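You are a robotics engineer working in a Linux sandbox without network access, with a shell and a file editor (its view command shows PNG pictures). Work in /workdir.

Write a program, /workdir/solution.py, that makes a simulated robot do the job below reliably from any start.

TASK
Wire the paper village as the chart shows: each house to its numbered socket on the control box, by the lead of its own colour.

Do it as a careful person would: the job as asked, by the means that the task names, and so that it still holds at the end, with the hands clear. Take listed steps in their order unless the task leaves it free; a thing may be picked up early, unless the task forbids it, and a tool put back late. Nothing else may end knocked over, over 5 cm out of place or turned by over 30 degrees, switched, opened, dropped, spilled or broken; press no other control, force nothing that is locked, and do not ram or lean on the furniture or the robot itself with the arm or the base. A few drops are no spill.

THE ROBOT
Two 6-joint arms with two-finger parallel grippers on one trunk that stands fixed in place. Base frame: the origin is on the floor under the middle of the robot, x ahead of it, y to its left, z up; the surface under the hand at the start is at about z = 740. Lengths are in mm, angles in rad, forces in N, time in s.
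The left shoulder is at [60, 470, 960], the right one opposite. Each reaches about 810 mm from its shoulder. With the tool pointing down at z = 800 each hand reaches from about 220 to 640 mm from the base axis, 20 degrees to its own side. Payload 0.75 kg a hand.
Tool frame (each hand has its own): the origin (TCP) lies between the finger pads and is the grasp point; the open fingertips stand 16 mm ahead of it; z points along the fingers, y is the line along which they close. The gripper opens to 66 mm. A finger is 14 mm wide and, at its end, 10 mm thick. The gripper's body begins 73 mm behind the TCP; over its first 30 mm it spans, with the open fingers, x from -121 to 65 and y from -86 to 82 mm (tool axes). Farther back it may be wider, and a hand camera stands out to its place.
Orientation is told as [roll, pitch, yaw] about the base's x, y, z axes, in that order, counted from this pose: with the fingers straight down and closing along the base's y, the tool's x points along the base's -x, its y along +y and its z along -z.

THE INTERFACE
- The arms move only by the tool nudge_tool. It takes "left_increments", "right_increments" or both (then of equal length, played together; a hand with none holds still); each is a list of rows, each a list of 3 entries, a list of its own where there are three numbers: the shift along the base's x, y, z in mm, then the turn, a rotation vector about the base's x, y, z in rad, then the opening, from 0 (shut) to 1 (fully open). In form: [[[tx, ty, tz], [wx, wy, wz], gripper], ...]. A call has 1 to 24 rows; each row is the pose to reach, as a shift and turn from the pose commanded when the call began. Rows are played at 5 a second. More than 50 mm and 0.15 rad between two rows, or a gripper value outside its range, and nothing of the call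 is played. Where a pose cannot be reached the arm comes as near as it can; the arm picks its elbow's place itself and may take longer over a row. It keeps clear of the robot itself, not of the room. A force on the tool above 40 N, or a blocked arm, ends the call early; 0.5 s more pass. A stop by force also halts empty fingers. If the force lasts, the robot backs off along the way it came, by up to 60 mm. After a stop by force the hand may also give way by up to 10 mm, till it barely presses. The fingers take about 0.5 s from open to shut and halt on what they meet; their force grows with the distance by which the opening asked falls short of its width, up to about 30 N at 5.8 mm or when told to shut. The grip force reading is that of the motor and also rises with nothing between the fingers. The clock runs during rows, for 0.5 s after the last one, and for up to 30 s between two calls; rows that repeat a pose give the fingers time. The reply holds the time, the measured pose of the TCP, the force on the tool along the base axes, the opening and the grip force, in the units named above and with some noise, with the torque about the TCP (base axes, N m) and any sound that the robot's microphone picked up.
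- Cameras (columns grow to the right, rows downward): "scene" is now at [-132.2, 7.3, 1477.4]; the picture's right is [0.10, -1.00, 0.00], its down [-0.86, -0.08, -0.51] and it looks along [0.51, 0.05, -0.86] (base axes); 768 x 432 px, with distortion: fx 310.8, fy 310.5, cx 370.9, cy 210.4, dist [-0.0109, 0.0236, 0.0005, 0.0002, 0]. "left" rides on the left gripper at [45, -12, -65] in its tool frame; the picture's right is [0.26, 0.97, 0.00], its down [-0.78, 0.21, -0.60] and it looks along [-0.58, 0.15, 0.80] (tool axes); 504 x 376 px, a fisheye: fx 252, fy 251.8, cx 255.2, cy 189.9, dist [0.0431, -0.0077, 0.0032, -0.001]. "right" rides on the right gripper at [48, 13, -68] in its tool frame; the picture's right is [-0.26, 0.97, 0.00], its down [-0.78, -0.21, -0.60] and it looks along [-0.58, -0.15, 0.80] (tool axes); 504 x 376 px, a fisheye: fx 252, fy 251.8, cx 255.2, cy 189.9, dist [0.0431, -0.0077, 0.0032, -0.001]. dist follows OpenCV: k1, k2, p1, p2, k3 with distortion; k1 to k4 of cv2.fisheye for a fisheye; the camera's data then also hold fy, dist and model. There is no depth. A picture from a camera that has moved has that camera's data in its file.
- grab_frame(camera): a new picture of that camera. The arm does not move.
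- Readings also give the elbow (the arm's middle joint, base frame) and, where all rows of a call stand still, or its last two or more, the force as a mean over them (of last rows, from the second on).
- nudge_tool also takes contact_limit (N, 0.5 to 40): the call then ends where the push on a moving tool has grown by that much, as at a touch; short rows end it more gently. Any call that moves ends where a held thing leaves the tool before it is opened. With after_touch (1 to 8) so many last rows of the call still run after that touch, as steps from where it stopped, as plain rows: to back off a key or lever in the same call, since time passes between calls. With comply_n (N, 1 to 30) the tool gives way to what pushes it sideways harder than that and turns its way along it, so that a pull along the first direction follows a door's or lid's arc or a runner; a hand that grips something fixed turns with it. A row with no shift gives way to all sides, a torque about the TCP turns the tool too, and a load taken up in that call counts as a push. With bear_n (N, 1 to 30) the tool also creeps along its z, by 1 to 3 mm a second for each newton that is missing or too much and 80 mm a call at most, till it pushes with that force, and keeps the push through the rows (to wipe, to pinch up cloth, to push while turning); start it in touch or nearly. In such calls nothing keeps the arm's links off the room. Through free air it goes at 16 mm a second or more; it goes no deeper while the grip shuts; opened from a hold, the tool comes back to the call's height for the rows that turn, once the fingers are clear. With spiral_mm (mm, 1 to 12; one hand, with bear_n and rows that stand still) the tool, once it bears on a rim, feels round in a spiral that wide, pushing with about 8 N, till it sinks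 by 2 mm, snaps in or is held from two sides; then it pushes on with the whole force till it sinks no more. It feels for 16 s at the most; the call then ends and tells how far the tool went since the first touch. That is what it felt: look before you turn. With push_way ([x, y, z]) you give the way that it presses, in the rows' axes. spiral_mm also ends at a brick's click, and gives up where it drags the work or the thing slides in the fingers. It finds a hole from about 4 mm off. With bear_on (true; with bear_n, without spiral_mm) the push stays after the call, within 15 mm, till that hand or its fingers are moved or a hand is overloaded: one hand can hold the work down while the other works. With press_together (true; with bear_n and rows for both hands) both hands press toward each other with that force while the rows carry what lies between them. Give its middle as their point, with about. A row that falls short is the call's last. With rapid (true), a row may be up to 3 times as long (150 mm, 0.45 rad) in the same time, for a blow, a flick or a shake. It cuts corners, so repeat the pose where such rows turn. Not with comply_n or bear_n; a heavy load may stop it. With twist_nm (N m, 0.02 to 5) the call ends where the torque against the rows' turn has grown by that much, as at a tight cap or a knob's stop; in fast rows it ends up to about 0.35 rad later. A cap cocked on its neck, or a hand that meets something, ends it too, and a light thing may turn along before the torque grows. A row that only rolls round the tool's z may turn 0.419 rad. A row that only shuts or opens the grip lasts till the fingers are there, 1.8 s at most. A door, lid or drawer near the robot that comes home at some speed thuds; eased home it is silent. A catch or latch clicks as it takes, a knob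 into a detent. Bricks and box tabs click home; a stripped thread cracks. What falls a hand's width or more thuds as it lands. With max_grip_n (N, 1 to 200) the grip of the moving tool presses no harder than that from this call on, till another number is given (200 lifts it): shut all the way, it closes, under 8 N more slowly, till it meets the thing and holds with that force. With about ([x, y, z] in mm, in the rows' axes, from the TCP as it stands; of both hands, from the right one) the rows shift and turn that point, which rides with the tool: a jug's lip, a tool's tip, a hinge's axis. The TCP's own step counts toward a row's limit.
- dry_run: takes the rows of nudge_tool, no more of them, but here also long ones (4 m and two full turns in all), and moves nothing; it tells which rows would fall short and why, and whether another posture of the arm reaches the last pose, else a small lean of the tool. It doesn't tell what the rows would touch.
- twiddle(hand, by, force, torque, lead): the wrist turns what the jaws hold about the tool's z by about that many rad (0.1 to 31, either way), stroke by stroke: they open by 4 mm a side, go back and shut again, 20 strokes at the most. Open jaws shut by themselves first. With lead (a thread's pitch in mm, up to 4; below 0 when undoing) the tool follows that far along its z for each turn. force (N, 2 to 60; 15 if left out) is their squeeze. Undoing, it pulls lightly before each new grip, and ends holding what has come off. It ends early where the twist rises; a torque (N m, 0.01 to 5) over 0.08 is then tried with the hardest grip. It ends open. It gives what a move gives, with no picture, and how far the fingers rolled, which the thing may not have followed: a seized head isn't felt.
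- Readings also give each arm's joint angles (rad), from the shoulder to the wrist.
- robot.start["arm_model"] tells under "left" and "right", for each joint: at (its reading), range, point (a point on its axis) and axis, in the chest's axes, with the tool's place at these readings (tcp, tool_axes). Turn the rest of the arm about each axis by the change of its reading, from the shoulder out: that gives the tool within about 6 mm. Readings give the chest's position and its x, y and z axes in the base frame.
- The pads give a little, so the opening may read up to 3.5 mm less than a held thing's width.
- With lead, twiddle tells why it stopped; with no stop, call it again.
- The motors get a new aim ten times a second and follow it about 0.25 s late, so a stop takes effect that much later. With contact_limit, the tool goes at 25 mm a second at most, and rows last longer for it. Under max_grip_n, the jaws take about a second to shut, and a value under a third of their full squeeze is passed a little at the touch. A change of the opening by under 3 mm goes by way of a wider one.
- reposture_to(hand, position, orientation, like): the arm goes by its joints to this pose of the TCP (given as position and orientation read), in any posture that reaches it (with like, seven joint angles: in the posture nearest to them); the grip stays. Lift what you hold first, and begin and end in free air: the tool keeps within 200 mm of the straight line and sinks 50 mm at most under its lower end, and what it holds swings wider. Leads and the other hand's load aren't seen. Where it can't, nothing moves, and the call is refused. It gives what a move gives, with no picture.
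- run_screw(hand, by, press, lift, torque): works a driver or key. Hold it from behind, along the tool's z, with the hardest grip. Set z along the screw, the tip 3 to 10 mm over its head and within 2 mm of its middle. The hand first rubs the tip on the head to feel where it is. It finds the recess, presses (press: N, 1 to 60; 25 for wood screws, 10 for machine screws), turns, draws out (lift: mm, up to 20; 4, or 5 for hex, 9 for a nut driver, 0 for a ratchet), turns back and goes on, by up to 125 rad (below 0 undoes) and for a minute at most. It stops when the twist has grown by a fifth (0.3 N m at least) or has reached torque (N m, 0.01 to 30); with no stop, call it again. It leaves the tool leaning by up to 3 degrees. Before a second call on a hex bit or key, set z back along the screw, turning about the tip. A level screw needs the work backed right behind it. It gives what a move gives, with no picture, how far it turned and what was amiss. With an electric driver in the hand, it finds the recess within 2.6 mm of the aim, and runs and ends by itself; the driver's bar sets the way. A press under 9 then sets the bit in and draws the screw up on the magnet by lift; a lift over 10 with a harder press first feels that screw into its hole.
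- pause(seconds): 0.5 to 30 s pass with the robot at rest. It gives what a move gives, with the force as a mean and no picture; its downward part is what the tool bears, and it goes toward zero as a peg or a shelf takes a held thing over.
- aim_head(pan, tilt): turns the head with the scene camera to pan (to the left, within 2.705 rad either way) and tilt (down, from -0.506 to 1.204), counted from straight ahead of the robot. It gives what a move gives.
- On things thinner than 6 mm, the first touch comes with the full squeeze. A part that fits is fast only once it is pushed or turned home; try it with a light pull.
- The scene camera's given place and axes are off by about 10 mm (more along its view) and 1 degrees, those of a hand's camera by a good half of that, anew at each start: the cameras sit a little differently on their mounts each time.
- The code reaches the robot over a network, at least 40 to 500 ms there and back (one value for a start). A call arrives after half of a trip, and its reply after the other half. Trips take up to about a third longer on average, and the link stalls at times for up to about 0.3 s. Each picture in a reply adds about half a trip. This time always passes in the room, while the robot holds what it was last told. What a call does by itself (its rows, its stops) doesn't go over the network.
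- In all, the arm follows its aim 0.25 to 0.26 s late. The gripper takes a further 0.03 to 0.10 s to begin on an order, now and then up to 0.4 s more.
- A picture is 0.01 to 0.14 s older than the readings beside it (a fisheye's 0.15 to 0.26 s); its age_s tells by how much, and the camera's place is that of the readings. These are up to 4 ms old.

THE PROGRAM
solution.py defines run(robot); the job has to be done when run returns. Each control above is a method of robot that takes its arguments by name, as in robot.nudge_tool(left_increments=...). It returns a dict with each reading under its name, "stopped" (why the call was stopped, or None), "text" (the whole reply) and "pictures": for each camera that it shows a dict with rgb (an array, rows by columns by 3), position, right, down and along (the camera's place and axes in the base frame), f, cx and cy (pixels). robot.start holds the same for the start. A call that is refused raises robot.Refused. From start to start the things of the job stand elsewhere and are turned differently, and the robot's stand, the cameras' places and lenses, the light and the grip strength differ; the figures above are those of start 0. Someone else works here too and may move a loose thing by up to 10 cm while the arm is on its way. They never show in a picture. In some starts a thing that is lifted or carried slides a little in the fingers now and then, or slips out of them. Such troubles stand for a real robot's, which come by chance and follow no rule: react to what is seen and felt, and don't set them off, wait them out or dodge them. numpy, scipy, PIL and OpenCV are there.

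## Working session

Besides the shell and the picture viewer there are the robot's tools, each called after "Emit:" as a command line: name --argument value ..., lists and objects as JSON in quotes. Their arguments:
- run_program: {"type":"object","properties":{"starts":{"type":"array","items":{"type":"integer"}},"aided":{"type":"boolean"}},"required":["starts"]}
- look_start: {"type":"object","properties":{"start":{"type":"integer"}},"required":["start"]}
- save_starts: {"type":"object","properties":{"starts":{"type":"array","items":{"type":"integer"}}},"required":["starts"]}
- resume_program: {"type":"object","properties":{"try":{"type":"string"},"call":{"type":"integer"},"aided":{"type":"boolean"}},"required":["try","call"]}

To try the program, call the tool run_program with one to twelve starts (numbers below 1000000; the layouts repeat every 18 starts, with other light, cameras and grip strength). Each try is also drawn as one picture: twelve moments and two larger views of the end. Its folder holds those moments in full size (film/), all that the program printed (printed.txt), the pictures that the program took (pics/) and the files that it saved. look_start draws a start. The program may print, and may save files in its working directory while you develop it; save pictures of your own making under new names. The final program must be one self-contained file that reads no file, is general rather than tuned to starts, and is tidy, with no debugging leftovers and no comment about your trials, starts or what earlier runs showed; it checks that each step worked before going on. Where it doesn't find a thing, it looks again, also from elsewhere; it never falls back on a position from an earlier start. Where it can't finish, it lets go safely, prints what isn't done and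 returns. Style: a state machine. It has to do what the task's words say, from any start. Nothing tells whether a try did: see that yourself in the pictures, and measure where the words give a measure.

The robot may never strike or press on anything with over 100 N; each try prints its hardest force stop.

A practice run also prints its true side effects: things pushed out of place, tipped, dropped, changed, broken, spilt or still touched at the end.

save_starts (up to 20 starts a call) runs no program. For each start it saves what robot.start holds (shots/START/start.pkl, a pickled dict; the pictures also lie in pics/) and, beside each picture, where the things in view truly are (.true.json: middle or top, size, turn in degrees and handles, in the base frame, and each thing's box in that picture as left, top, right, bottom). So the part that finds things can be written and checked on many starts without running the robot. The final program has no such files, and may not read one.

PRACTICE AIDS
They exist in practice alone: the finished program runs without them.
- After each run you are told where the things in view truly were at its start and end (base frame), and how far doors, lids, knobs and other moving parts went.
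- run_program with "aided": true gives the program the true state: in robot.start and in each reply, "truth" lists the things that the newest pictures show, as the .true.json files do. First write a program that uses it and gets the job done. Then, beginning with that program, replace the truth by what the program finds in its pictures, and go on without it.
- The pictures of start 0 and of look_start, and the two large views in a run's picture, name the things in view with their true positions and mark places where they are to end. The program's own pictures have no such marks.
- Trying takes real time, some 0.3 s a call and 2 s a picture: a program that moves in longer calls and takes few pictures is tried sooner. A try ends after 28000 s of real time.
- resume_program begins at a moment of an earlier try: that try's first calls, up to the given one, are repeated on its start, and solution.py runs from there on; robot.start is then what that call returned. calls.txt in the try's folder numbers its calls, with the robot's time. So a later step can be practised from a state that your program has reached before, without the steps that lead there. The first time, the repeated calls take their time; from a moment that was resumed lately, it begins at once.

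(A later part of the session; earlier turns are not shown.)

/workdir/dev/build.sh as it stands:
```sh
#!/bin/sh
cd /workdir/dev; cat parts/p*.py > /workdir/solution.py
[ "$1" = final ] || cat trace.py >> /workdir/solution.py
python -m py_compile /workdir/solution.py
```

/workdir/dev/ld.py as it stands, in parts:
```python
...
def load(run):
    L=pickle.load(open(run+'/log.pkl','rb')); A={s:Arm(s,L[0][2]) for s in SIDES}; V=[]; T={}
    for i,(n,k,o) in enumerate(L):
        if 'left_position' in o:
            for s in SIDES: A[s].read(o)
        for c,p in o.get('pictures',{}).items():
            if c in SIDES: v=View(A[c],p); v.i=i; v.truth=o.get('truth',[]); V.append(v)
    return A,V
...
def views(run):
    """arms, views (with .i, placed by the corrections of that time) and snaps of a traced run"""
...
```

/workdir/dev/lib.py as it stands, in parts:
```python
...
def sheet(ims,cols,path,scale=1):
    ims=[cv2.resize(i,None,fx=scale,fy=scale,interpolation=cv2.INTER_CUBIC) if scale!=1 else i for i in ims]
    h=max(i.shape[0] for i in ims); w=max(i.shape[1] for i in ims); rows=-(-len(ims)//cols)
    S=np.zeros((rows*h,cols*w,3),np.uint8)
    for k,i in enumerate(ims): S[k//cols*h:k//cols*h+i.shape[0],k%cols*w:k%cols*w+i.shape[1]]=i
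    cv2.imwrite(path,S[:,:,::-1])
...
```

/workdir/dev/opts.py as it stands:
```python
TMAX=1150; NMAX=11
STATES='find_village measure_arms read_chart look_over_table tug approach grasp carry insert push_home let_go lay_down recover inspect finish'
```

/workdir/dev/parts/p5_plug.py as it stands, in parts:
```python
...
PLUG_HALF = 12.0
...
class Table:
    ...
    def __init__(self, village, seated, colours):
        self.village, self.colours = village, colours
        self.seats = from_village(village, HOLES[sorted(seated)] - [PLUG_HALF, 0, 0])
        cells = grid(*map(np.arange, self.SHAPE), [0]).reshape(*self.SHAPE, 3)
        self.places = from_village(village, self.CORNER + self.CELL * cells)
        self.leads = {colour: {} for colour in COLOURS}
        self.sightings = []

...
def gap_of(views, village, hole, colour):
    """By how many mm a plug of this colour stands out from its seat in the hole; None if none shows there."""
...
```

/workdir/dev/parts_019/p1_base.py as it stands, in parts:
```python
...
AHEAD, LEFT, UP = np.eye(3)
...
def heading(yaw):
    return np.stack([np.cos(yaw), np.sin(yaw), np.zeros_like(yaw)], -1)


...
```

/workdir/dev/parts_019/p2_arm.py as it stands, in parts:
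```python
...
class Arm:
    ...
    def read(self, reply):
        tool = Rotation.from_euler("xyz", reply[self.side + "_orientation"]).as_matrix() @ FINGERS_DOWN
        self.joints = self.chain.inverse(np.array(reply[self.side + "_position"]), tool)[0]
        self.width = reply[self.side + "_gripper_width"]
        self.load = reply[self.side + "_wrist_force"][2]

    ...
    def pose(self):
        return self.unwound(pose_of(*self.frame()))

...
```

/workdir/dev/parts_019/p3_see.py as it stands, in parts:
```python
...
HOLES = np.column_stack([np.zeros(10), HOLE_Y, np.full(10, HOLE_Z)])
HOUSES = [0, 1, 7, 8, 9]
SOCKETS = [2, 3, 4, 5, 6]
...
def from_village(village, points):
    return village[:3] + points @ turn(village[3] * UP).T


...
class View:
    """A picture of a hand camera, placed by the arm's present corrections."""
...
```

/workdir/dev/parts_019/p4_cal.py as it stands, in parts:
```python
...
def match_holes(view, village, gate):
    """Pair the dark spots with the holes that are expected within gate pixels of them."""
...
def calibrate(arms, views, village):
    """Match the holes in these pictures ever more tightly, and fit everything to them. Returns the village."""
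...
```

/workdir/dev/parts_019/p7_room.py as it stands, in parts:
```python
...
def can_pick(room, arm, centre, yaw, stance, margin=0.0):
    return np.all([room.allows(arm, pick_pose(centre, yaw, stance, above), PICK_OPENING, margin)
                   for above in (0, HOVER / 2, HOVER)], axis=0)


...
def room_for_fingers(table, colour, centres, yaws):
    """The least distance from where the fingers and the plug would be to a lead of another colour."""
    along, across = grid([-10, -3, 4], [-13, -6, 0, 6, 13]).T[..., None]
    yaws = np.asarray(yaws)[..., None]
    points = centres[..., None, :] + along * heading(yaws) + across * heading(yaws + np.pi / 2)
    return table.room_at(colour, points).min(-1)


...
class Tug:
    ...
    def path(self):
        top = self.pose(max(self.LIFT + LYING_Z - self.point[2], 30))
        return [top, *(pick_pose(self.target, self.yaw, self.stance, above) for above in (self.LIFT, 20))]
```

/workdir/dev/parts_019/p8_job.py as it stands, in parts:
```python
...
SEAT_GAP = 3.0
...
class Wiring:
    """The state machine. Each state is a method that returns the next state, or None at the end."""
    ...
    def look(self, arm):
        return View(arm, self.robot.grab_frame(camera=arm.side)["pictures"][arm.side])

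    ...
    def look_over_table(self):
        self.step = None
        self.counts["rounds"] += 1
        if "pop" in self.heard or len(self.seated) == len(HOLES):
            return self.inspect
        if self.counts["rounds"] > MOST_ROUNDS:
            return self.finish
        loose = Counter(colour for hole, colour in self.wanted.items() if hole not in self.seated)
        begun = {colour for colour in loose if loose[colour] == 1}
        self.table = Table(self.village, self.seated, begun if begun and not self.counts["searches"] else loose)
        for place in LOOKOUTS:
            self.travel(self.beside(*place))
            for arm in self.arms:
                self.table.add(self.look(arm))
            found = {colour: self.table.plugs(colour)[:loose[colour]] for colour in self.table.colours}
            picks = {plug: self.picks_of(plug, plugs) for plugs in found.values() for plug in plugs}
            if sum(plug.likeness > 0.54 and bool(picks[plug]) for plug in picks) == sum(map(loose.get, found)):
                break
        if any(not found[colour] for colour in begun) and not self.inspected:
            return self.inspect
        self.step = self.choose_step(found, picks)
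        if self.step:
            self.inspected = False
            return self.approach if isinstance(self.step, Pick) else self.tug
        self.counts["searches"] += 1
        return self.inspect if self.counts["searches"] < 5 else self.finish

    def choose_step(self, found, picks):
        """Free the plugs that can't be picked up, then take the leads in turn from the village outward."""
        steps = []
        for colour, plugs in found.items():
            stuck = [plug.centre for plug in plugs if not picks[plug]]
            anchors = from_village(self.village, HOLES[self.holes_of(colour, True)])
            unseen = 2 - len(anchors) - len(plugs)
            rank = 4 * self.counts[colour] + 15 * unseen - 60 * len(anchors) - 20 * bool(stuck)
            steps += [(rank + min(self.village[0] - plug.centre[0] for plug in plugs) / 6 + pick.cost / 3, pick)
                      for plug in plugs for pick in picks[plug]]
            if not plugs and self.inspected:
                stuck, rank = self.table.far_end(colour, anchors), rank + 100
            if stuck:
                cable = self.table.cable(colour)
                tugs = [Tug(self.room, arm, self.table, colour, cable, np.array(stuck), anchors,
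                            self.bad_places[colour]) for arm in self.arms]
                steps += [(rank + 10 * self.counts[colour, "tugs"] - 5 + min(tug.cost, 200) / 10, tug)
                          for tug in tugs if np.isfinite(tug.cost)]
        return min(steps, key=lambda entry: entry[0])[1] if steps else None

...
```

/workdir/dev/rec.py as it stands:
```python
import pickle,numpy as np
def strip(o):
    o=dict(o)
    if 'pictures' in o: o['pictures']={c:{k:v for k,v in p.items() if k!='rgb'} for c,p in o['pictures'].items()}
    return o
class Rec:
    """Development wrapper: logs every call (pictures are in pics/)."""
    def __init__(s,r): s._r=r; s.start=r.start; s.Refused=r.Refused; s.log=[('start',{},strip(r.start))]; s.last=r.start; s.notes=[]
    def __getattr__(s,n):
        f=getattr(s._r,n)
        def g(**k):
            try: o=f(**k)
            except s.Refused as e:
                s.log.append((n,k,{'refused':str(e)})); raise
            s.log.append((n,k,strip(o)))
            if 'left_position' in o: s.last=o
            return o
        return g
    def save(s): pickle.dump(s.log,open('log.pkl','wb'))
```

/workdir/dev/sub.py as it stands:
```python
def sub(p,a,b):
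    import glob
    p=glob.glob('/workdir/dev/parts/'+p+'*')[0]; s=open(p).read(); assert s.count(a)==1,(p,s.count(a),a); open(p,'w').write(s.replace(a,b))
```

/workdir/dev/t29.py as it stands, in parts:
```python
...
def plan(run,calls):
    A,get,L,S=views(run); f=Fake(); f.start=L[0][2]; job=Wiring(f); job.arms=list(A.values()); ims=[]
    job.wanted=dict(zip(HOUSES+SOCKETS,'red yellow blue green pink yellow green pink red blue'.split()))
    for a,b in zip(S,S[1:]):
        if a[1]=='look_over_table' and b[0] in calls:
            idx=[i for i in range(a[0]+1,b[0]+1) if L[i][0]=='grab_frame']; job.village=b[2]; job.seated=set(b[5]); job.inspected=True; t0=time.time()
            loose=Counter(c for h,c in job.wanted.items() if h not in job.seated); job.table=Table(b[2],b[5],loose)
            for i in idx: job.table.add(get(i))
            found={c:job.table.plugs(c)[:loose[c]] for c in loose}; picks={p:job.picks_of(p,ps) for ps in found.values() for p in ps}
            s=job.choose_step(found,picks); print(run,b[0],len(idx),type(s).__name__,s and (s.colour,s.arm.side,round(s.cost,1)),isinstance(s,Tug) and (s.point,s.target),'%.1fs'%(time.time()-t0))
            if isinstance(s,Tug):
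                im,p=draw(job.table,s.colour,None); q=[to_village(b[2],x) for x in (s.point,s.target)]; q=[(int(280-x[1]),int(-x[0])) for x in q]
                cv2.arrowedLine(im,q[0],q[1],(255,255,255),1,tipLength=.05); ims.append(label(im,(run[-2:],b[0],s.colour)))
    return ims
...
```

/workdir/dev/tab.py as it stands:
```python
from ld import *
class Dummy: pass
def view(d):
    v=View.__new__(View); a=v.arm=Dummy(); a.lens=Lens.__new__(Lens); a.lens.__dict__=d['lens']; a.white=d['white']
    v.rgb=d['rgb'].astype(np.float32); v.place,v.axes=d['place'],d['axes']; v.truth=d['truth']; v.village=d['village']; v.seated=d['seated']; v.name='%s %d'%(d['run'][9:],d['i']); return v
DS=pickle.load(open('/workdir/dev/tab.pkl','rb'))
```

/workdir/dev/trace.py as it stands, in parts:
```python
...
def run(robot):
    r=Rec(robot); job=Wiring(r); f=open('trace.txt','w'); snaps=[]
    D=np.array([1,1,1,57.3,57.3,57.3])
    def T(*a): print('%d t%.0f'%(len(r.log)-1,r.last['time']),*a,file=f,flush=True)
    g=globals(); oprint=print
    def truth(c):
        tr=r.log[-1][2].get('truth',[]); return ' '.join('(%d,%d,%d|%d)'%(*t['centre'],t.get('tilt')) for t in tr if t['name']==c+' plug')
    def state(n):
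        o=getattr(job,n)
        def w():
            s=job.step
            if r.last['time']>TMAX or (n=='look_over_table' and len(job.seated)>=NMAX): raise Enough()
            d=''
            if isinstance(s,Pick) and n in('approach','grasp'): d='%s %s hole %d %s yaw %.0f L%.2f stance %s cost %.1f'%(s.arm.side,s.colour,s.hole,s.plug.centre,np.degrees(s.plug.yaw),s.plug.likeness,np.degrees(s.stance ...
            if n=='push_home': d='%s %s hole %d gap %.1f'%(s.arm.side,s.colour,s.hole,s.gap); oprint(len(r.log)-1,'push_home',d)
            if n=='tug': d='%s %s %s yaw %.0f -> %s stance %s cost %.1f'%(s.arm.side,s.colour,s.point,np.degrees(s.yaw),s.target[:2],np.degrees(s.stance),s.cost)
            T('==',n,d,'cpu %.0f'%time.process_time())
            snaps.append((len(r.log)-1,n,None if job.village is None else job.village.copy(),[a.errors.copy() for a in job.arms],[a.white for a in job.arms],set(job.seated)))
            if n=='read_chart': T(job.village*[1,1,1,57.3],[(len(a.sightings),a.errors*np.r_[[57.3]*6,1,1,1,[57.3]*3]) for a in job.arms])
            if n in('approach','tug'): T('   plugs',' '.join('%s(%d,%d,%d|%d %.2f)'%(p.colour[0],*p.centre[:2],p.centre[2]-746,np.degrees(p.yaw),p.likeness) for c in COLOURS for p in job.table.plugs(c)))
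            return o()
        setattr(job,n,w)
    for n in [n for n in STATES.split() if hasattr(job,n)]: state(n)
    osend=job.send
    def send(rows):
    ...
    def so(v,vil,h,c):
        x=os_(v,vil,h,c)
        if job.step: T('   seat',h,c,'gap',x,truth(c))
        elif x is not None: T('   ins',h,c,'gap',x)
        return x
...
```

View /workdir/dev/v/h.png

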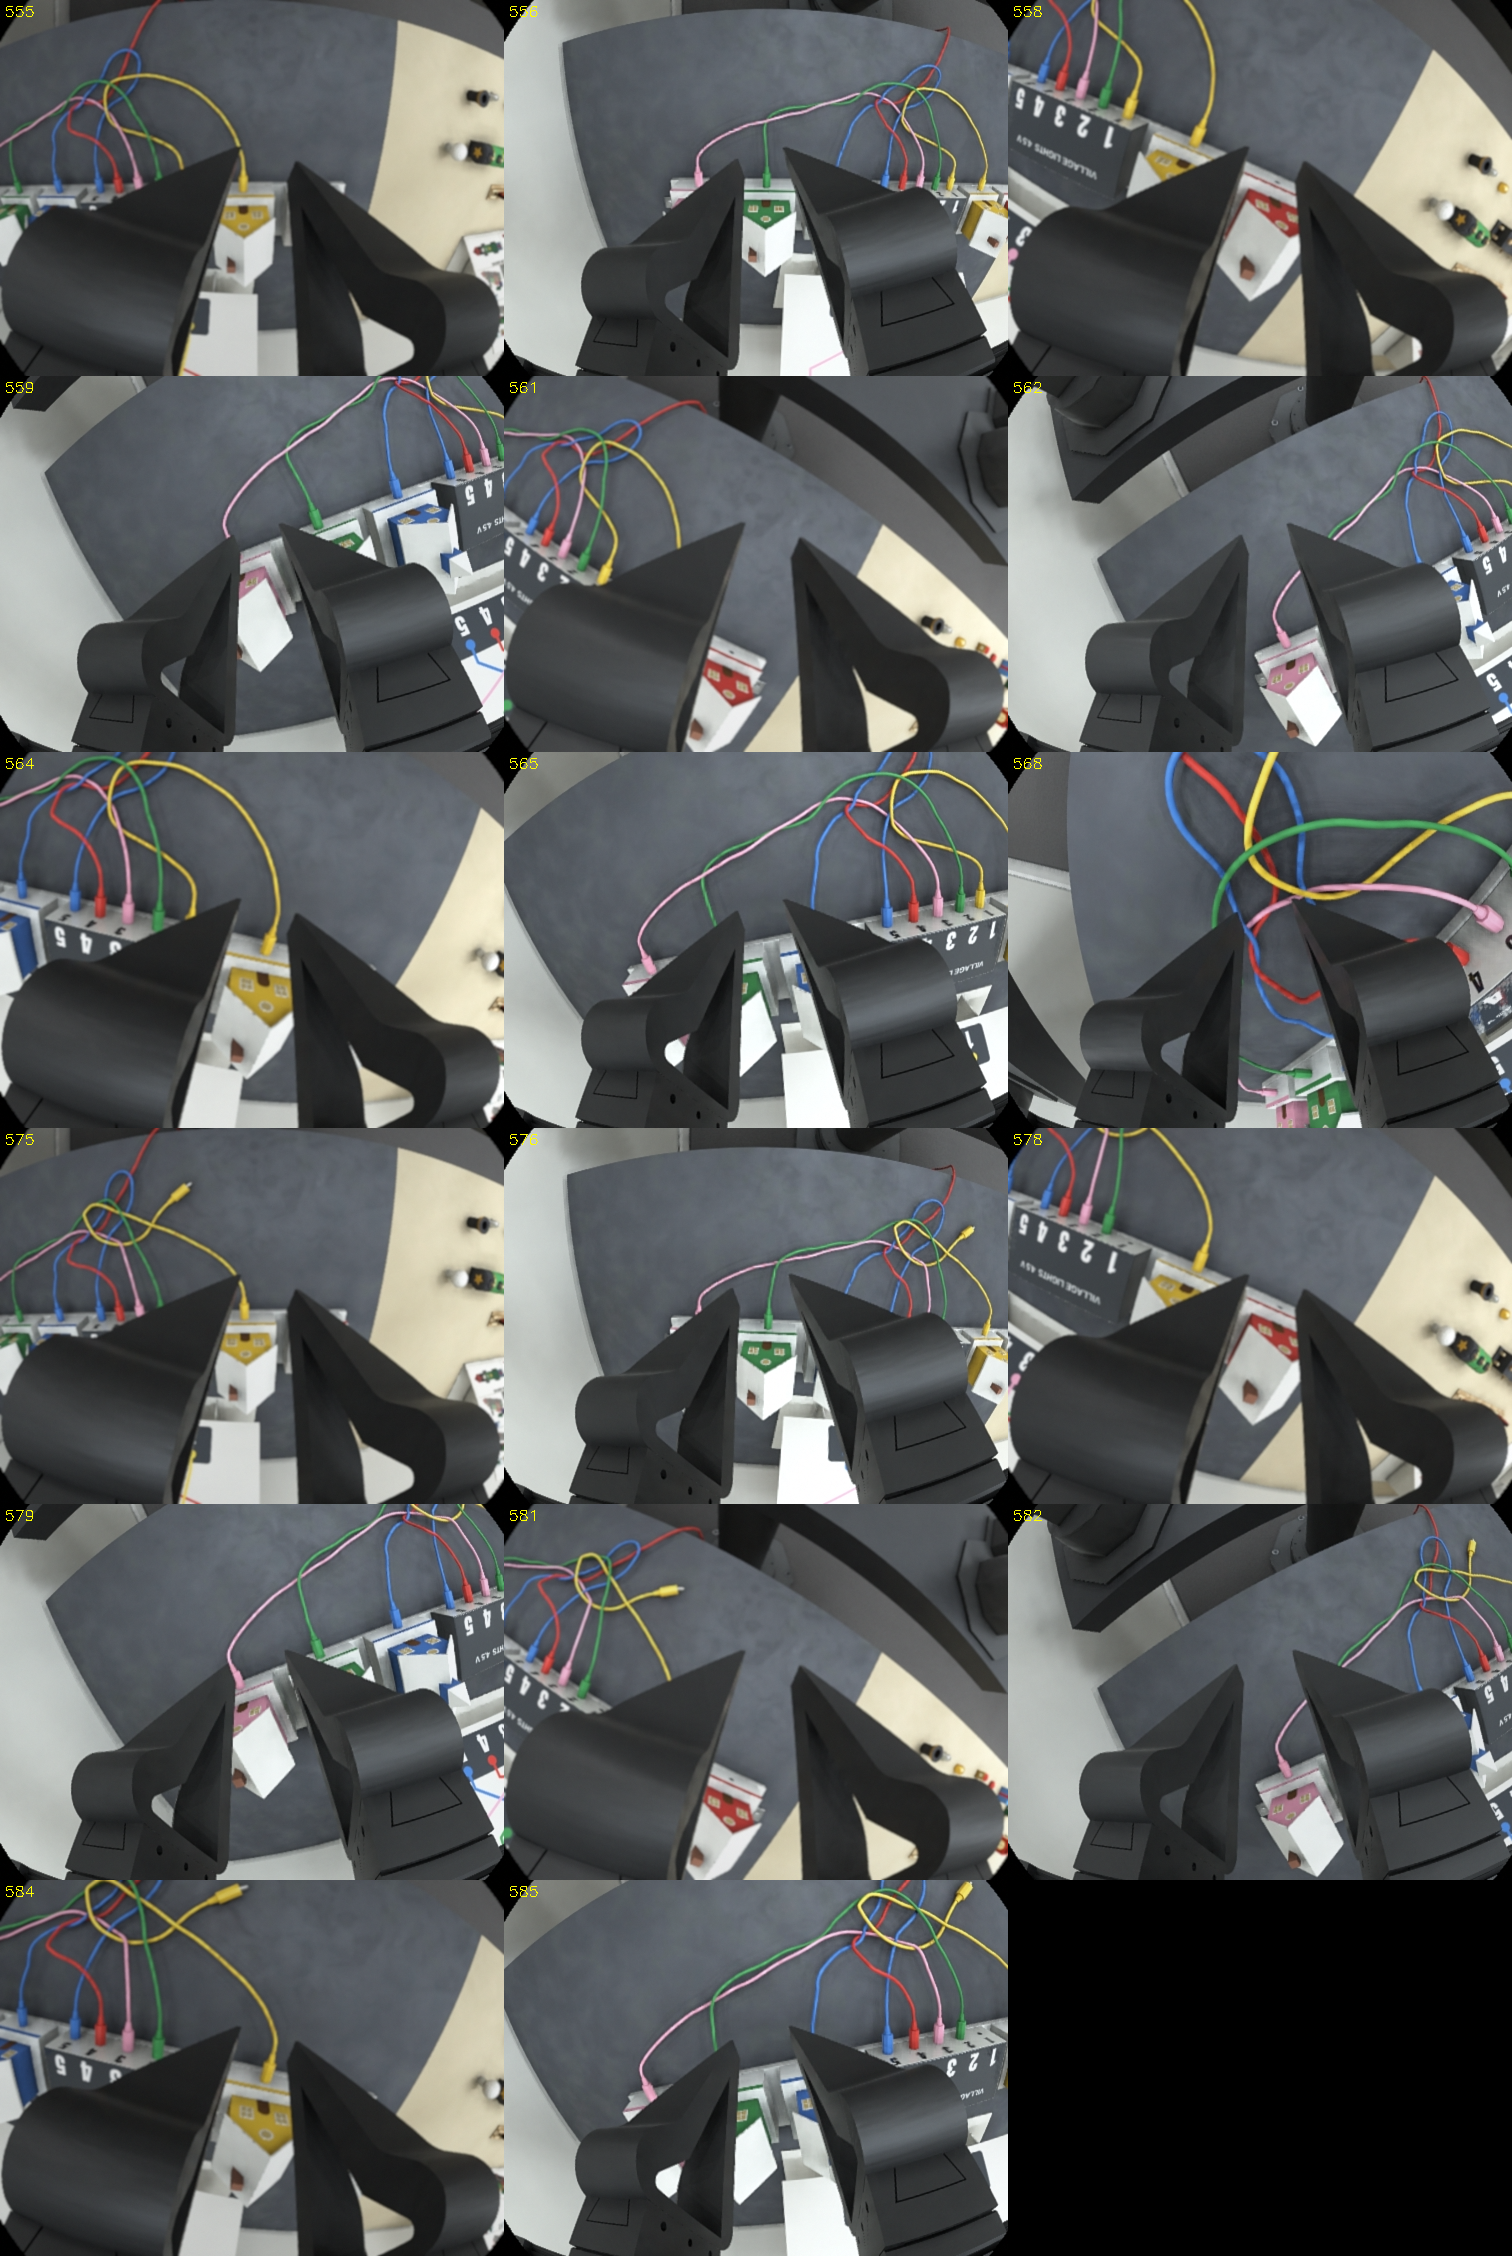

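```bash
cd /workdir/dev; python - <<'E'
from sub import sub
sub('p5','''        """Where to suspect an unseen plug: where its cable runs off the table, else farthest from the known ends."""''',
'''        """Where to suspect an unseen plug: under where its cable runs off the table, else far from the known ends."""''')
sub('p5','return [points[depths.argmax()]]','return [points[depths.argmax()] - 55 * UP]')
sub('p7','''        costs += 1.5 * np.maximum(8 - room_for_fingers(table, colour, points, yaws), 0)
''','''        costs += crowding(table, colour, points, yaws)
''')
sub('p7','''class Pick:''','''def crowding(table, colour, points, yaws):
    """The cost of gripping a cable here, where another lead could be caught: the more so before a seated plug."""
    near_seat = cdist(points, table.seats - 35 * heading(table.village[3])).min(1, initial=np.inf)
    return 2.5 * np.maximum(9 - room_for_fingers(table, colour, points, yaws), 0) + np.maximum(60 - near_seat, 0)


class Pick:''')
sub('p8','''        misses = np.linalg.norm(points - step.point, axis=1) + 4 * doubts
        misses[~can_pick(self.room, arm, points, np.full_like(yaws, step.yaw), step.stance)] = np.inf
        if (misses < 22).any():
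            step.point = points[misses.argmin()]
''','''        yaws = np.full_like(yaws, step.yaw)
        misses = np.linalg.norm(points - step.point, axis=1) + 4 * doubts
        near = (misses < 22) & can_pick(self.room, arm, points, yaws, step.stance)
        if near.any():
            step.point = points[near][(misses + crowding(self.table, step.colour, points, yaws))[near].argmin()]
''')
sub('p8','''SEAT_GAP = 3.0
DOUBTFUL_GAP = 1.5''','''SEAT_GAP = 4.0
DOUBTFUL_GAP = 1.6''')
sub('p8','gap_of(self.look(arm), self.village','gap_of([self.look(arm)], self.village')
sub('p8','''        gaps = {}
        for hole, colour in self.wanted.items():
            seen = [gap for gap in (gap_of(view, self.village, hole, colour) for view in views) if gap is not None]
            if seen:
                gaps[hole] = np.mean(seen)
        self.seated = {hole for hole in gaps if gaps[hole] < SEAT_GAP}
''','''        gaps = {hole: gap_of(views, self.village, hole, colour) for hole, colour in self.wanted.items()}
        gaps = {hole: gap for hole, gap in gaps.items() if gap is not None}
        self.seated = {hole for hole in gaps if gaps[hole] <= SEAT_GAP}
''')
sub('p8','''            if gaps[hole] > (SEAT_GAP if pushes else DOUBTFUL_GAP) and pushes < 4:''','''            if gaps[hole] > DOUBTFUL_GAP + 0.5 * pushes and pushes < 5:''')
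E
sed -i "s/        if job.step: T('   seat'/        if job.step: T('   seat'/" trace.py
cat > t38.py <<'E'
from t29 import *
ims=plan('019_start32',(30,181))+plan('019_start41',(565,))
import os
for run in sorted(map(os.path.basename,glob.glob('/workdir/runs/019_start*'))):
    if run[-2:] in('32','41','34'): continue
    A,get,L,S=views(run); c=[s[0] for s in S if s[1]=='tug']
    for l in open('/workdir/runs/'+run+'/trace.txt'):
        if '== tug' in l: print('   was',l[:110])
    ims+=plan(run,c)
sheet(ims[:12],2,'v/h.png')
E
python t38.py
```

```text
019_start32 30 8 Tug ('yellow', 'left', np.float64(18.5)) (array([387.5, 224.6, 746.5]), array([260.1, 283.9, 746.5])) 15.6s
019_start32 181 8 Tug ('blue', 'right', np.float64(15.2)) (array([324.9, -49.7, 746.5]), array([ 257.3, -106.1,  746.5])) 13.0s
019_start41 565 8 Tug ('red', 'right', np.float64(29.2)) (array([371.2, -92.2, 746.5]), array([306.5, -87.1, 746.5])) 5.8s
   was 30 t50 == tug right blue [426.2 -53.6 746.5] yaw 94 -> [255.6 -53.6] stance [5. 0.] cost 3.6 cpu 28

019_start22 30 8 Tug ('blue', 'right', np.float64(3.6)) (array([427.1, -66.1, 746.5]), array([255.6, -66.1, 746.5])) 16.2s
   was 30 t54 == tug right blue [419.8 -36.5 746.5] yaw 109 -> [260.6  22.6] stance [5. 0.] cost 3.3 cpu 30

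019_start25 30 8 Tug ('blue', 'right', np.float64(3.3)) (array([419.8, -36.5, 746.5]), array([260.6,  22.6, 746.5])) 15.8s
   was 30 t54 == tug right pink [436.  -25.4 746.5] yaw 88 -> [263.7  34.6] stance [5. 0.] cost 1.4 cpu 28

019_start26 30 8 Tug ('pink', 'right', np.float64(1.4)) (array([436. , -25.4, 746.5]), array([263.7,  34.6, 746.5])) 13.1s
   was 30 t59 == tug right blue [382.6 -54.1 746.5] yaw 291 -> [260.3   4.2] stance [5. 0.] cost 9.8 cpu 32

019_start29 30 8 Tug ('blue', 'left', np.float64(10.0)) (array([381.4, -50.7, 746.5]), array([260.3,   7.5, 746.5])) 18.9s
   was 30 t52 == tug right yellow [ 379.1 -230.2  746.5] yaw 314 -> [ 258.3 -170.9] stance [5. 0.] cost 4.3 cpu 30

019_start30 30 8 Tug ('yellow', 'right', np.float64(4.5)) (array([ 377.8, -228.9,  746.5]), array([ 258.3, -169.6,  746.5])) 15.4s
   was 30 t56 == tug right blue [420.4 -89.3 746.5] yaw 273 -> [254.2 -29.3] stance [5. 0.] cost 4.0 cpu 32

019_start31 30 8 Tug ('blue', 'right', np.float64(4.0)) (array([420.4, -89.3, 746.5]), array([254.2, -29.3, 746.5])) 19.6s
   was 30 t54 == tug right blue [481.  -40.  746.5] yaw 92 -> [310.8 -40. ] stance [5. 0.] cost 3.6 cpu 31

019_start33 30 8 Tug ('blue', 'right', np.float64(3.7)) (array([481. , -40. , 746.5]), array([310.8, -40. , 746.5])) 15.3s
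   was 30 t58 == tug right blue [420.1 -51.4 746.5] yaw 88 -> [252.4   8.6] stance [5. 0.] cost 0.4 cpu 28

019_start35 30 8 Tug ('blue', 'right', np.float64(0.5)) (array([420.5, -64.3, 746.5]), array([252.4,  -4.3, 746.5])) 13.7s
```

View /workdir/dev/v/h.png

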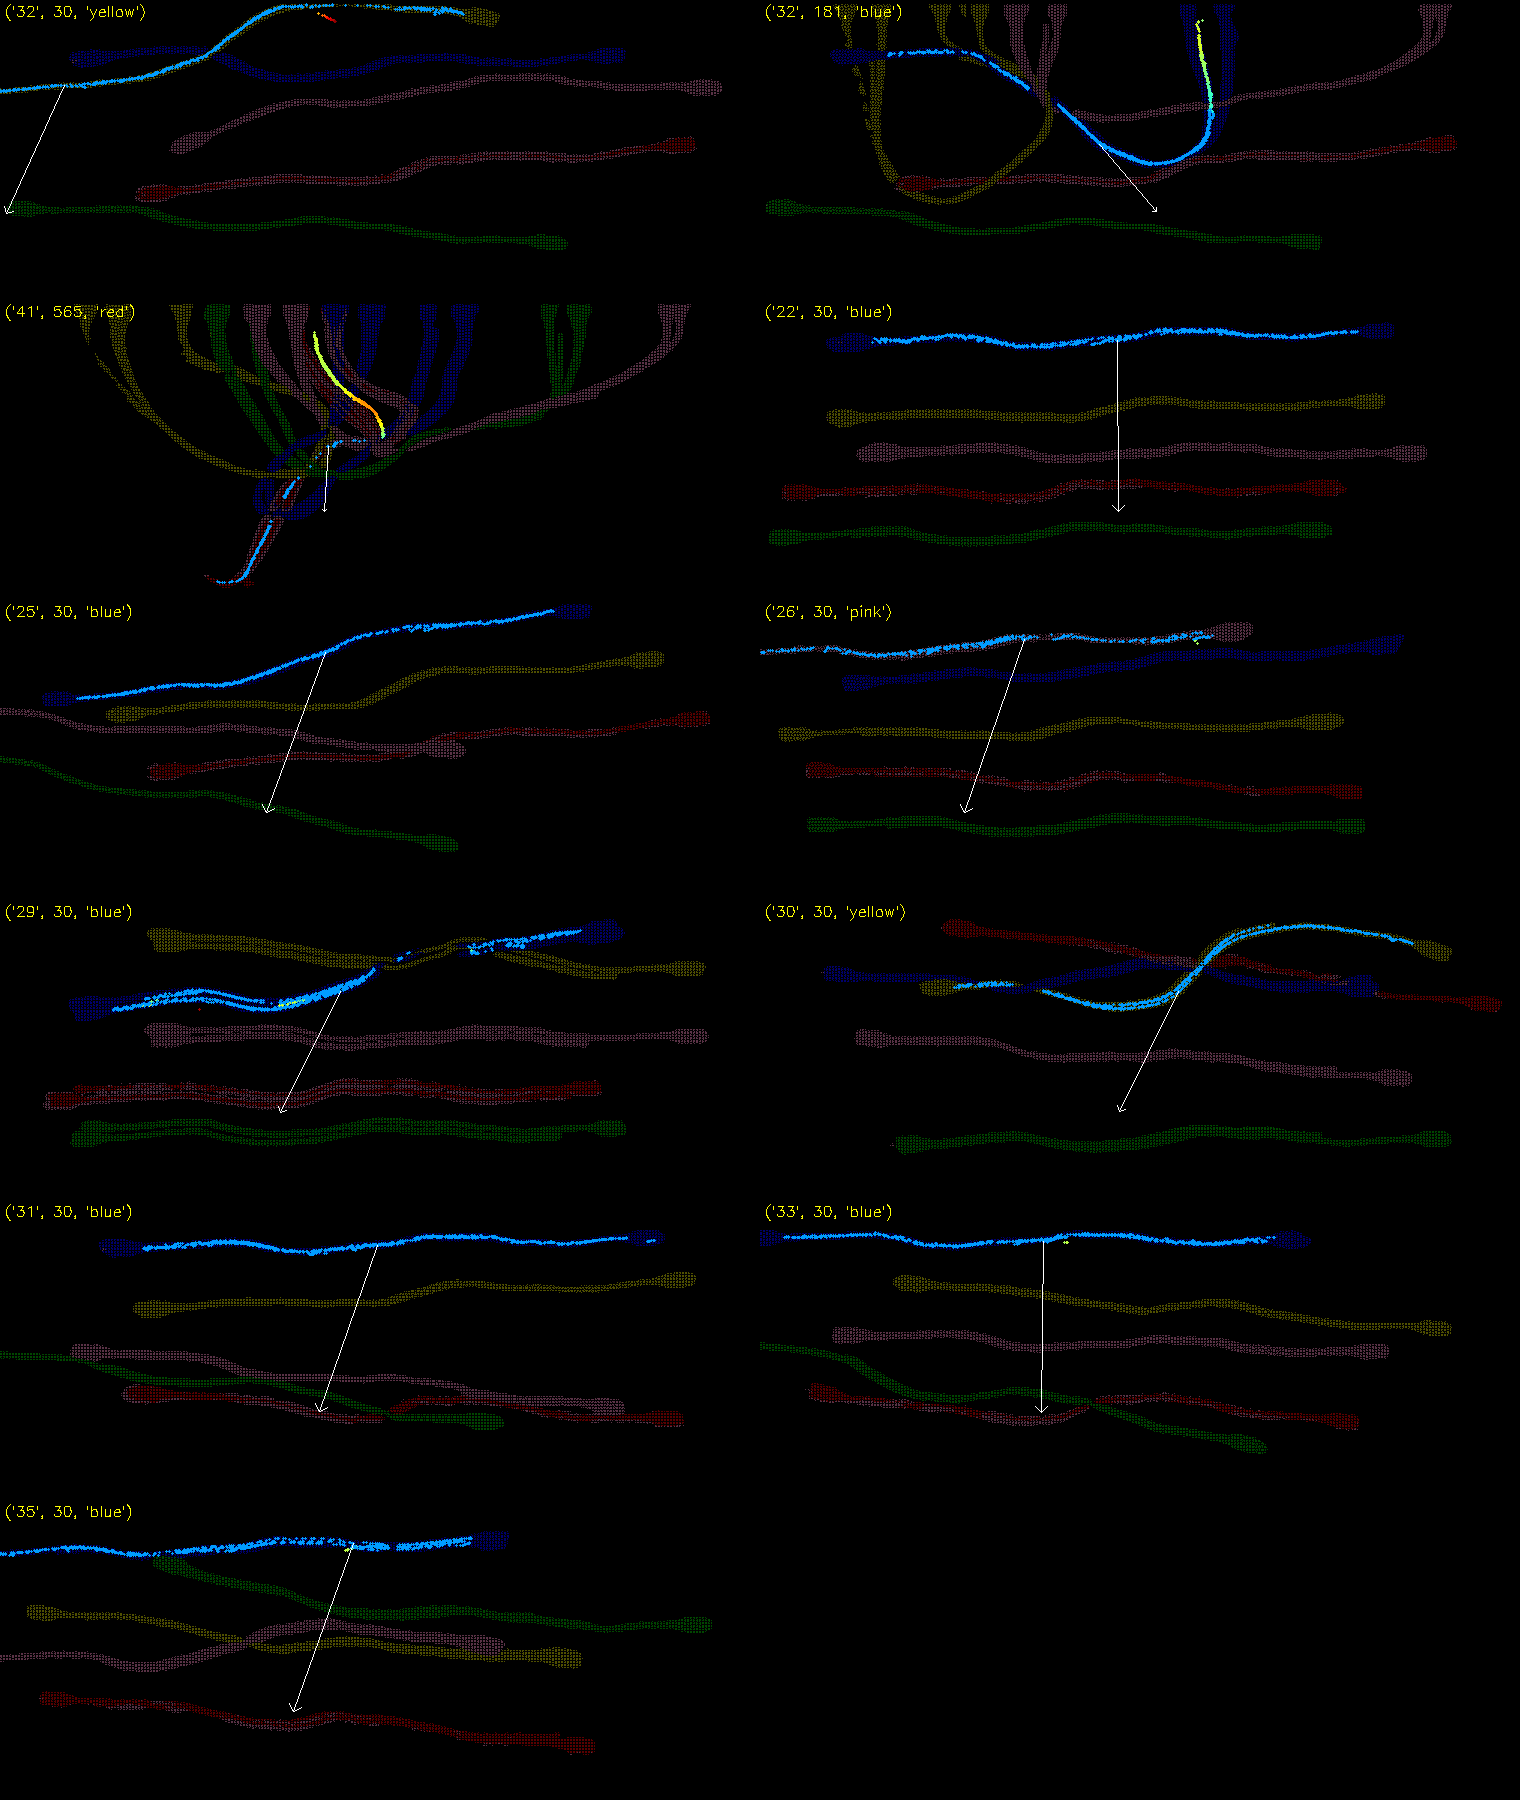

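```bash
cd /workdir/dev; grep -A1 -E "^(565|585|455|486) .*== (tug|approach)" ../runs/019_start41/trace.txt | cut -c1-200; cat t30.py; cat t19.py | head -40
```

```text
455 t816 == tug right red [378.  -65.6 746.5] yaw 102 -> [306.7 -49.2] stance [5. 0.] cost 22.0 cpu 140
455 t816    plugs r(501,-100,0|174 0.46)
--
486 t869 == tug right red [ 400.3 -104.2  746.5] yaw 13 -> [ 306.7 -106.2] stance [5. 0.] cost 24.7 cpu 148
486 t869    plugs r(499,-100,0|172 0.47)
--
565 t1017 == tug right red [371.2 -92.2 746.5] yaw 306 -> [306.5 -87.1] stance [5. 0.] cost 18.8 cpu 169
565 t1017    plugs r(499,-103,0|169 0.45)
--
585 t1057 == approach right red hole 0 [ 418.  -171.4  746.5] yaw -119 L0.46 stance [25.  5.] cost 65.2 cpu 174
585 t1057    plugs r(417,-171,0|-118 0.46) r(501,-100,0|172 0.46)
from t19 import *
import ld
evaluate(['pink'])
o=ld.tints_of
for f in (0.6,1.0):
  def t2(rgb):
    t=o(rgb); t['pink']=np.maximum(t['pink']-f*cv2.dilate(t['red'],disc(1)),0); return t
  ld.tints_of=t2
  evaluate(['pink'])
from tab import *
import ld
def evaluate(cols,show=False):
    out=[]; ims=[]; miss=[]
    for d in DS:
        v=view(d); T=Table(v.village,v.seated,cols); T.add(v); tr=[t for t in v.truth if t['name'].split()[0] in cols]
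        def crop(p,t):
            px=v.pixels(np.array(p,float)).astype(int); im=np.pad(v.rgb.astype(np.uint8),((30,30),(30,30),(0,0)))[px[1]:px[1]+60,px[0]:px[0]+60]
            return label(cv2.resize(im,(150,150),interpolation=cv2.INTER_CUBIC),t)
        for p in T.sightings:
            e=min([p.off_sight(np.array(t['centre'],float)) for t in tr if t['name'].startswith(p.colour)]+[99])
            out.append((e<13,p.likeness))
            if e>=13: ims.append((p.likeness,crop(p.centre,'%s %s %.2f'%(v.name,p.colour[0],p.likeness))))
        for t in tr:
            c=np.array(t['centre'],float); px=v.pixels(c)
            if c[2]<770 and v.shows(c) and not any(t['name'].startswith(p.colour) and p.off_sight(c)<13 for p in T.sightings) and v.rgb[int(px[1]),int(px[0])].max()>70: miss.append(crop(c,'%s %s miss'%(v.name,t['name'][0])))
    o=np.array(out); print(len(o),np.percentile(o[o[:,0]>0,1],[1,5,25,50,90])*100,'false',(o[:,0]==0).sum(),np.sort(o[o[:,0]==0,1])[-6:]*100,'miss',len(miss),flush=True)
    ims.sort(key=lambda r:-r[0])
    if show: sheet([i[1] for i in ims[:24]]+miss[:48],12,'v/h.png')
if __name__=='__main__':
  for pw,pale in((1,0),(.5,0),(.5,1)):
    def tints(s):
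        top=s.rgb.max(2,keepdims=True)
        rgb=s.rgb/s.arm.white**(pw*np.clip((250-top)/30,0,1)); t=tints_of(rgb)
        if pale:
            r,g,b=cv2.split(s.rgb); t['pink']=np.maximum(t['pink'],np.clip(np.minimum(r-235,np.minimum(g-170,b-g+20))/15,0,1))
        return t
    View.tints=cached_property(tints); View.tints.__set_name__(View,'tints')
    evaluate(['pink'],pale)
```

```bash
cd /workdir/dev; python - <<'E'
from sub import sub
sub('p8','''        if any(not found[colour] for colour in begun) and not self.inspected:''','''        for colour, plugs in found.items():
            found[colour] = [plug for plug in plugs if picks[plug] or plug.likeness > 0.5]
        if any(not found[colour] for colour in begun) and not self.inspected:''')
sub('p5','''        self.seats = from_village(village, HOLES[sorted(seated)] - [PLUG_HALF, 0, 0])
''','''        self.seats = from_village(village, np.vstack([HOLES[sorted(seated)] - [back, 0, 0] for back in (12, 26)]))
''')
sub('p7','''    near_seat = cdist(points, table.seats - 35 * heading(table.village[3])).min(1, initial=np.inf)
    return 2.5 * np.maximum(9 - room_for_fingers(table, colour, points, yaws), 0) + np.maximum(60 - near_seat, 0)
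''','''    to_seat = cdist(points, table.seats).min(1, initial=np.inf)
    return 2 * np.maximum(9 - room_for_fingers(table, colour, points, yaws), 0) + np.maximum(75 - to_seat, 0)
''')
s=open('t29.py').read().replace("            s=job.choose_step","            found={c:[p for p in ps if picks[p] or p.likeness>0.5] for c,ps in found.items()}\n            s=job.choose_step"); open('t29.py','w').write(s)
E
cat > t38.py <<'E'
from t29 import *
ims=plan('019_start32',(30,181))+plan('019_start41',(455,486,565,585))
sheet(ims[:12],2,'v/h.png')
E
python t38.py
```

```text
019_start32 30 8 Tug ('yellow', 'left', np.float64(18.5)) (array([387.5, 224.6, 746.5]), array([260.1, 283.9, 746.5])) 15.2s
019_start32 181 8 Tug ('blue', 'right', np.float64(15.2)) (array([324.9, -49.7, 746.5]), array([ 257.3, -106.1,  746.5])) 11.5s
019_start41 455 8 Tug ('red', 'left', np.float64(16.4)) (array([295.6,  27.5, 760.5]), array([428.7,  13.5, 746.5])) 6.0s
019_start41 486 8 Tug ('red', 'left', np.float64(16.8)) (array([300.8,  23.7, 758.5]), array([428.7,  13.9, 746.5])) 5.6s
019_start41 565 8 Tug ('red', 'right', np.float64(17.4)) (array([248.7, -10.4, 746.5]), array([428.5, -34.1, 746.5])) 6.0s
019_start41 585 8 Pick ('red', 'right', np.float64(65.2)) False 2.9s
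```

View /workdir/dev/v/h.png

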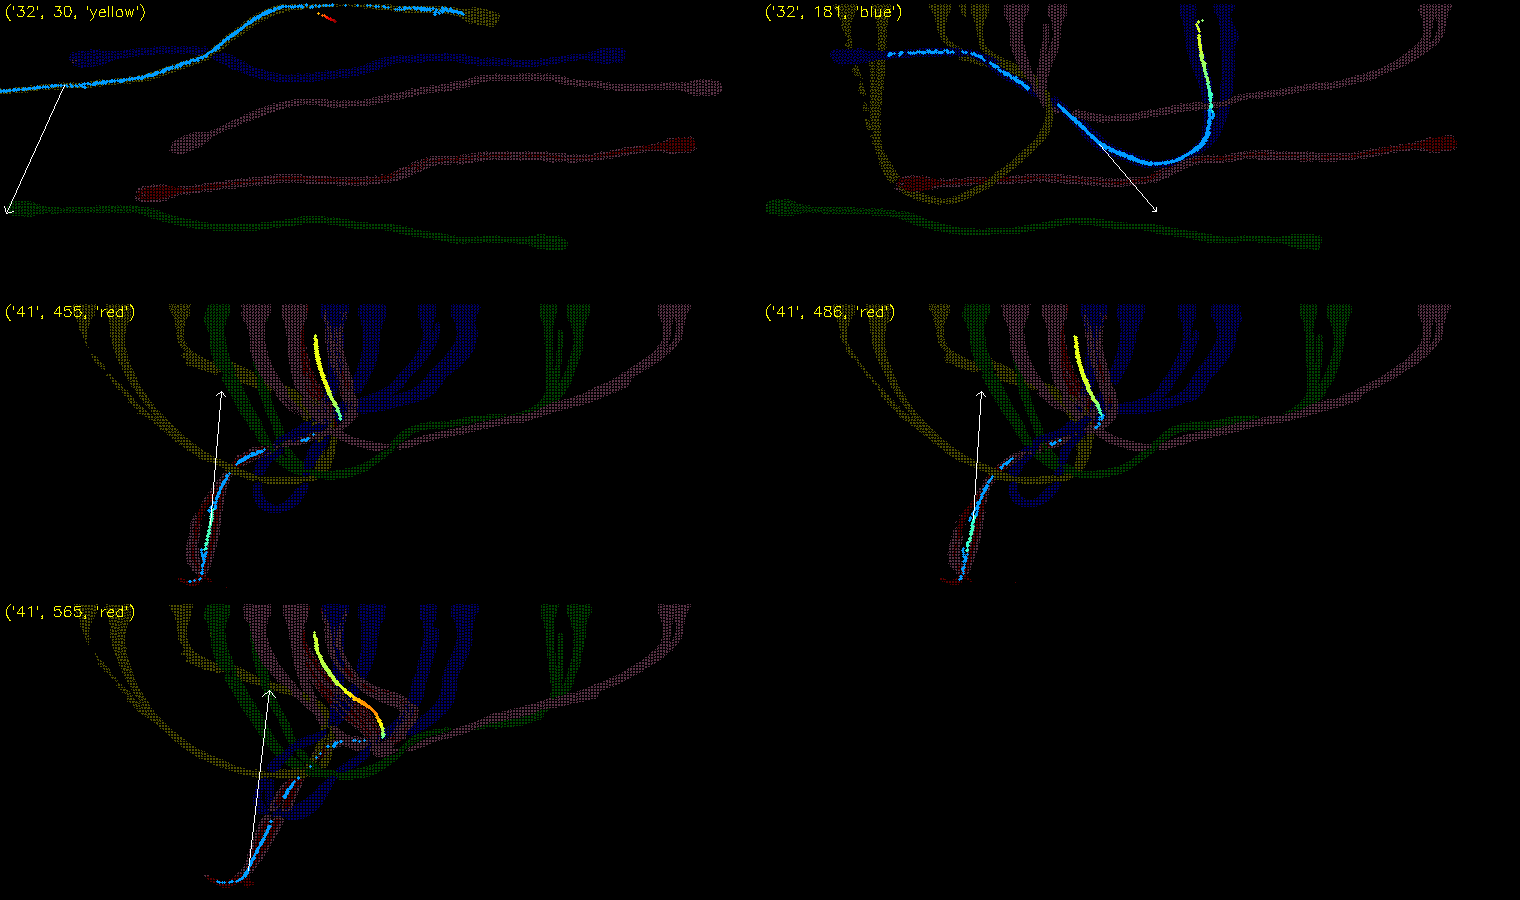

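```bash
cd /workdir/dev; python - <<'E'
from sub import sub
sub('p7','for above in (self.LIFT, 20))]','for above in (self.LIFT, 28))]')
s=open('trace.py').read()
s=s.replace("    r=Rec(robot); job=Wiring(r);","""    r=Rec(robot)
    if RESUME:
        import glob
        run_='/workdir/runs/'+RESUME[0]; L=pickle.load(open(run_+'/log.pkl','rb')); S=pickle.load(open(run_+'/snaps.pkl','rb')); now=r.start; r.start=L[0][2]; r.log[0]=('start',{},L[0][2])
    job=Wiring(r)
    if RESUME:
        F=dict(zip([i for i,l in enumerate(L) if l[0]=='grab_frame'],[f for f in sorted(glob.glob(run_+'/pics/*.png')) if '/000_' not in f]))
        A={a.side:a for a in job.arms}; sn=[s for s in S if s[1]=='read_chart'][0]; V=[]
        for a,e in zip(job.arms,sn[3]): a.errors=e
        for i in F:
            if i<=sn[0]:
                side=L[i][1]['camera']; p=dict(L[i][2]['pictures'][side]); p['rgb']=cv2.imread(F[i])[:,:,::-1]; V.append(View(A[side],p)); V[-1].holes=match_holes(V[-1],sn[2],8)
        job.village=calibrate(job.arms,V,sn[2]); last=[l[2] for l in L[:RESUME[1]+1] if 'left_position' in l[2]][-1]
        for a,w in zip(job.arms,sn[4]): a.white=w; a.read(last); a.aim=a.pose(); a.opening=24.
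        job.wanted=dict(zip(HOUSES+SOCKETS,'red yellow blue green pink yellow green pink red blue'.split())); job.find_village=lambda: job.inspect; r.last=last
    pass;""")
open('trace.py','w').write(s)
E
echo "TMAX=1300; NMAX=11; RESUME=('019_start41',443)
STATES='find_village measure_arms read_chart look_over_table tug approach grasp carry insert push_home let_go lay_down recover inspect finish'" > opts.py; ./build.sh; sed -n 440,446p ../runs/019_start41/calls.txt | cut -c1-150
```

```text
440 797.4 s nudge_tool
441 799.5 s nudge_tool
442 801.1 s nudge_tool
443 801.3 s grab_frame
444 804.8 s nudge_tool
445 805.0 s grab_frame
446 805.5 s grab_frame
```

Emit:
resume_program --try "runs/019_start41" --call 443 --aided true

```text
start 41: the program ran to its end; ended at 1177 s after 209 calls; force stops 0; side effects: none; picture: runs/020_start41/film.png
truly, at the start (base frame, mm): green lead middle [337.0, -179.0, 743.0]; green plug middle [301.0, 81.0, 746.0], turned 8.0 degrees; green plug middle [373.0, -439.0, 746.0], turned 8.0 degrees; red lead middle [404.0, -230.0, 743.0]; red plug middle [345.0, 26.0, 747.0], turned 11.0 degrees; red plug middle [464.0, -486.0, 746.0], turned 13.0 degrees; pink lead middle [397.0, 36.0, 744.0]; pink plug middle [427.0, 296.0, 746.0], turned -6.0 degrees; pink plug middle [368.0, -224.0, 746.0], turned -1.0 degrees; yellow lead middle [399.0, -90.0, 744.0]; yellow plug middle [423.0, 169.0, 747.0], turned -1.0 degrees; yellow plug middle [381.0, -350.0, 747.0], turned -3.0 degrees; blue lead middle [446.0, -76.0, 743.0]; blue plug middle [455.0, 186.0, 746.0], turned -2.0 degrees; blue plug middle [440.0, -339.0, 746.0], turned 1.0 degrees
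truly, at the end (base frame, mm): green lead middle [423.0, -134.0, 762.0]; green plug middle [508.0, -4.0, 774.0], turned -90.0 degrees; green plug middle [507.0, -309.0, 774.0], turned -92.0 degrees; red lead middle [428.0, 32.0, 767.0]; red plug middle [507.0, 228.0, 774.0], turned -85.0 degrees; red plug middle [507.0, -77.0, 774.0], turned -88.0 degrees; pink lead middle [428.0, -203.0, 766.0]; pink plug middle [506.0, -41.0, 774.0], turned -87.0 degrees; pink plug middle [508.0, -420.0, 774.0], turned 89.0 degrees; yellow lead middle [420.0, 18.0, 755.0]; yellow plug middle [507.0, 120.0, 774.0], turned 91.0 degrees; yellow plug middle [508.0, 32.0, 774.0], turned 91.0 degrees; blue lead middle [422.0, -82.0, 762.0]; blue plug middle [508.0, -112.0, 774.0], turned -89.0 degrees; blue plug middle [507.0, -200.0, 773.0], turned 93.0 degrees
9 push_home right blue hole 7 gap 2.5
190 push_home right pink hole 9 gap 2.2
209 done: every house is wired to its socket
209 rounds 9 t 1177.2 cpu 85
```

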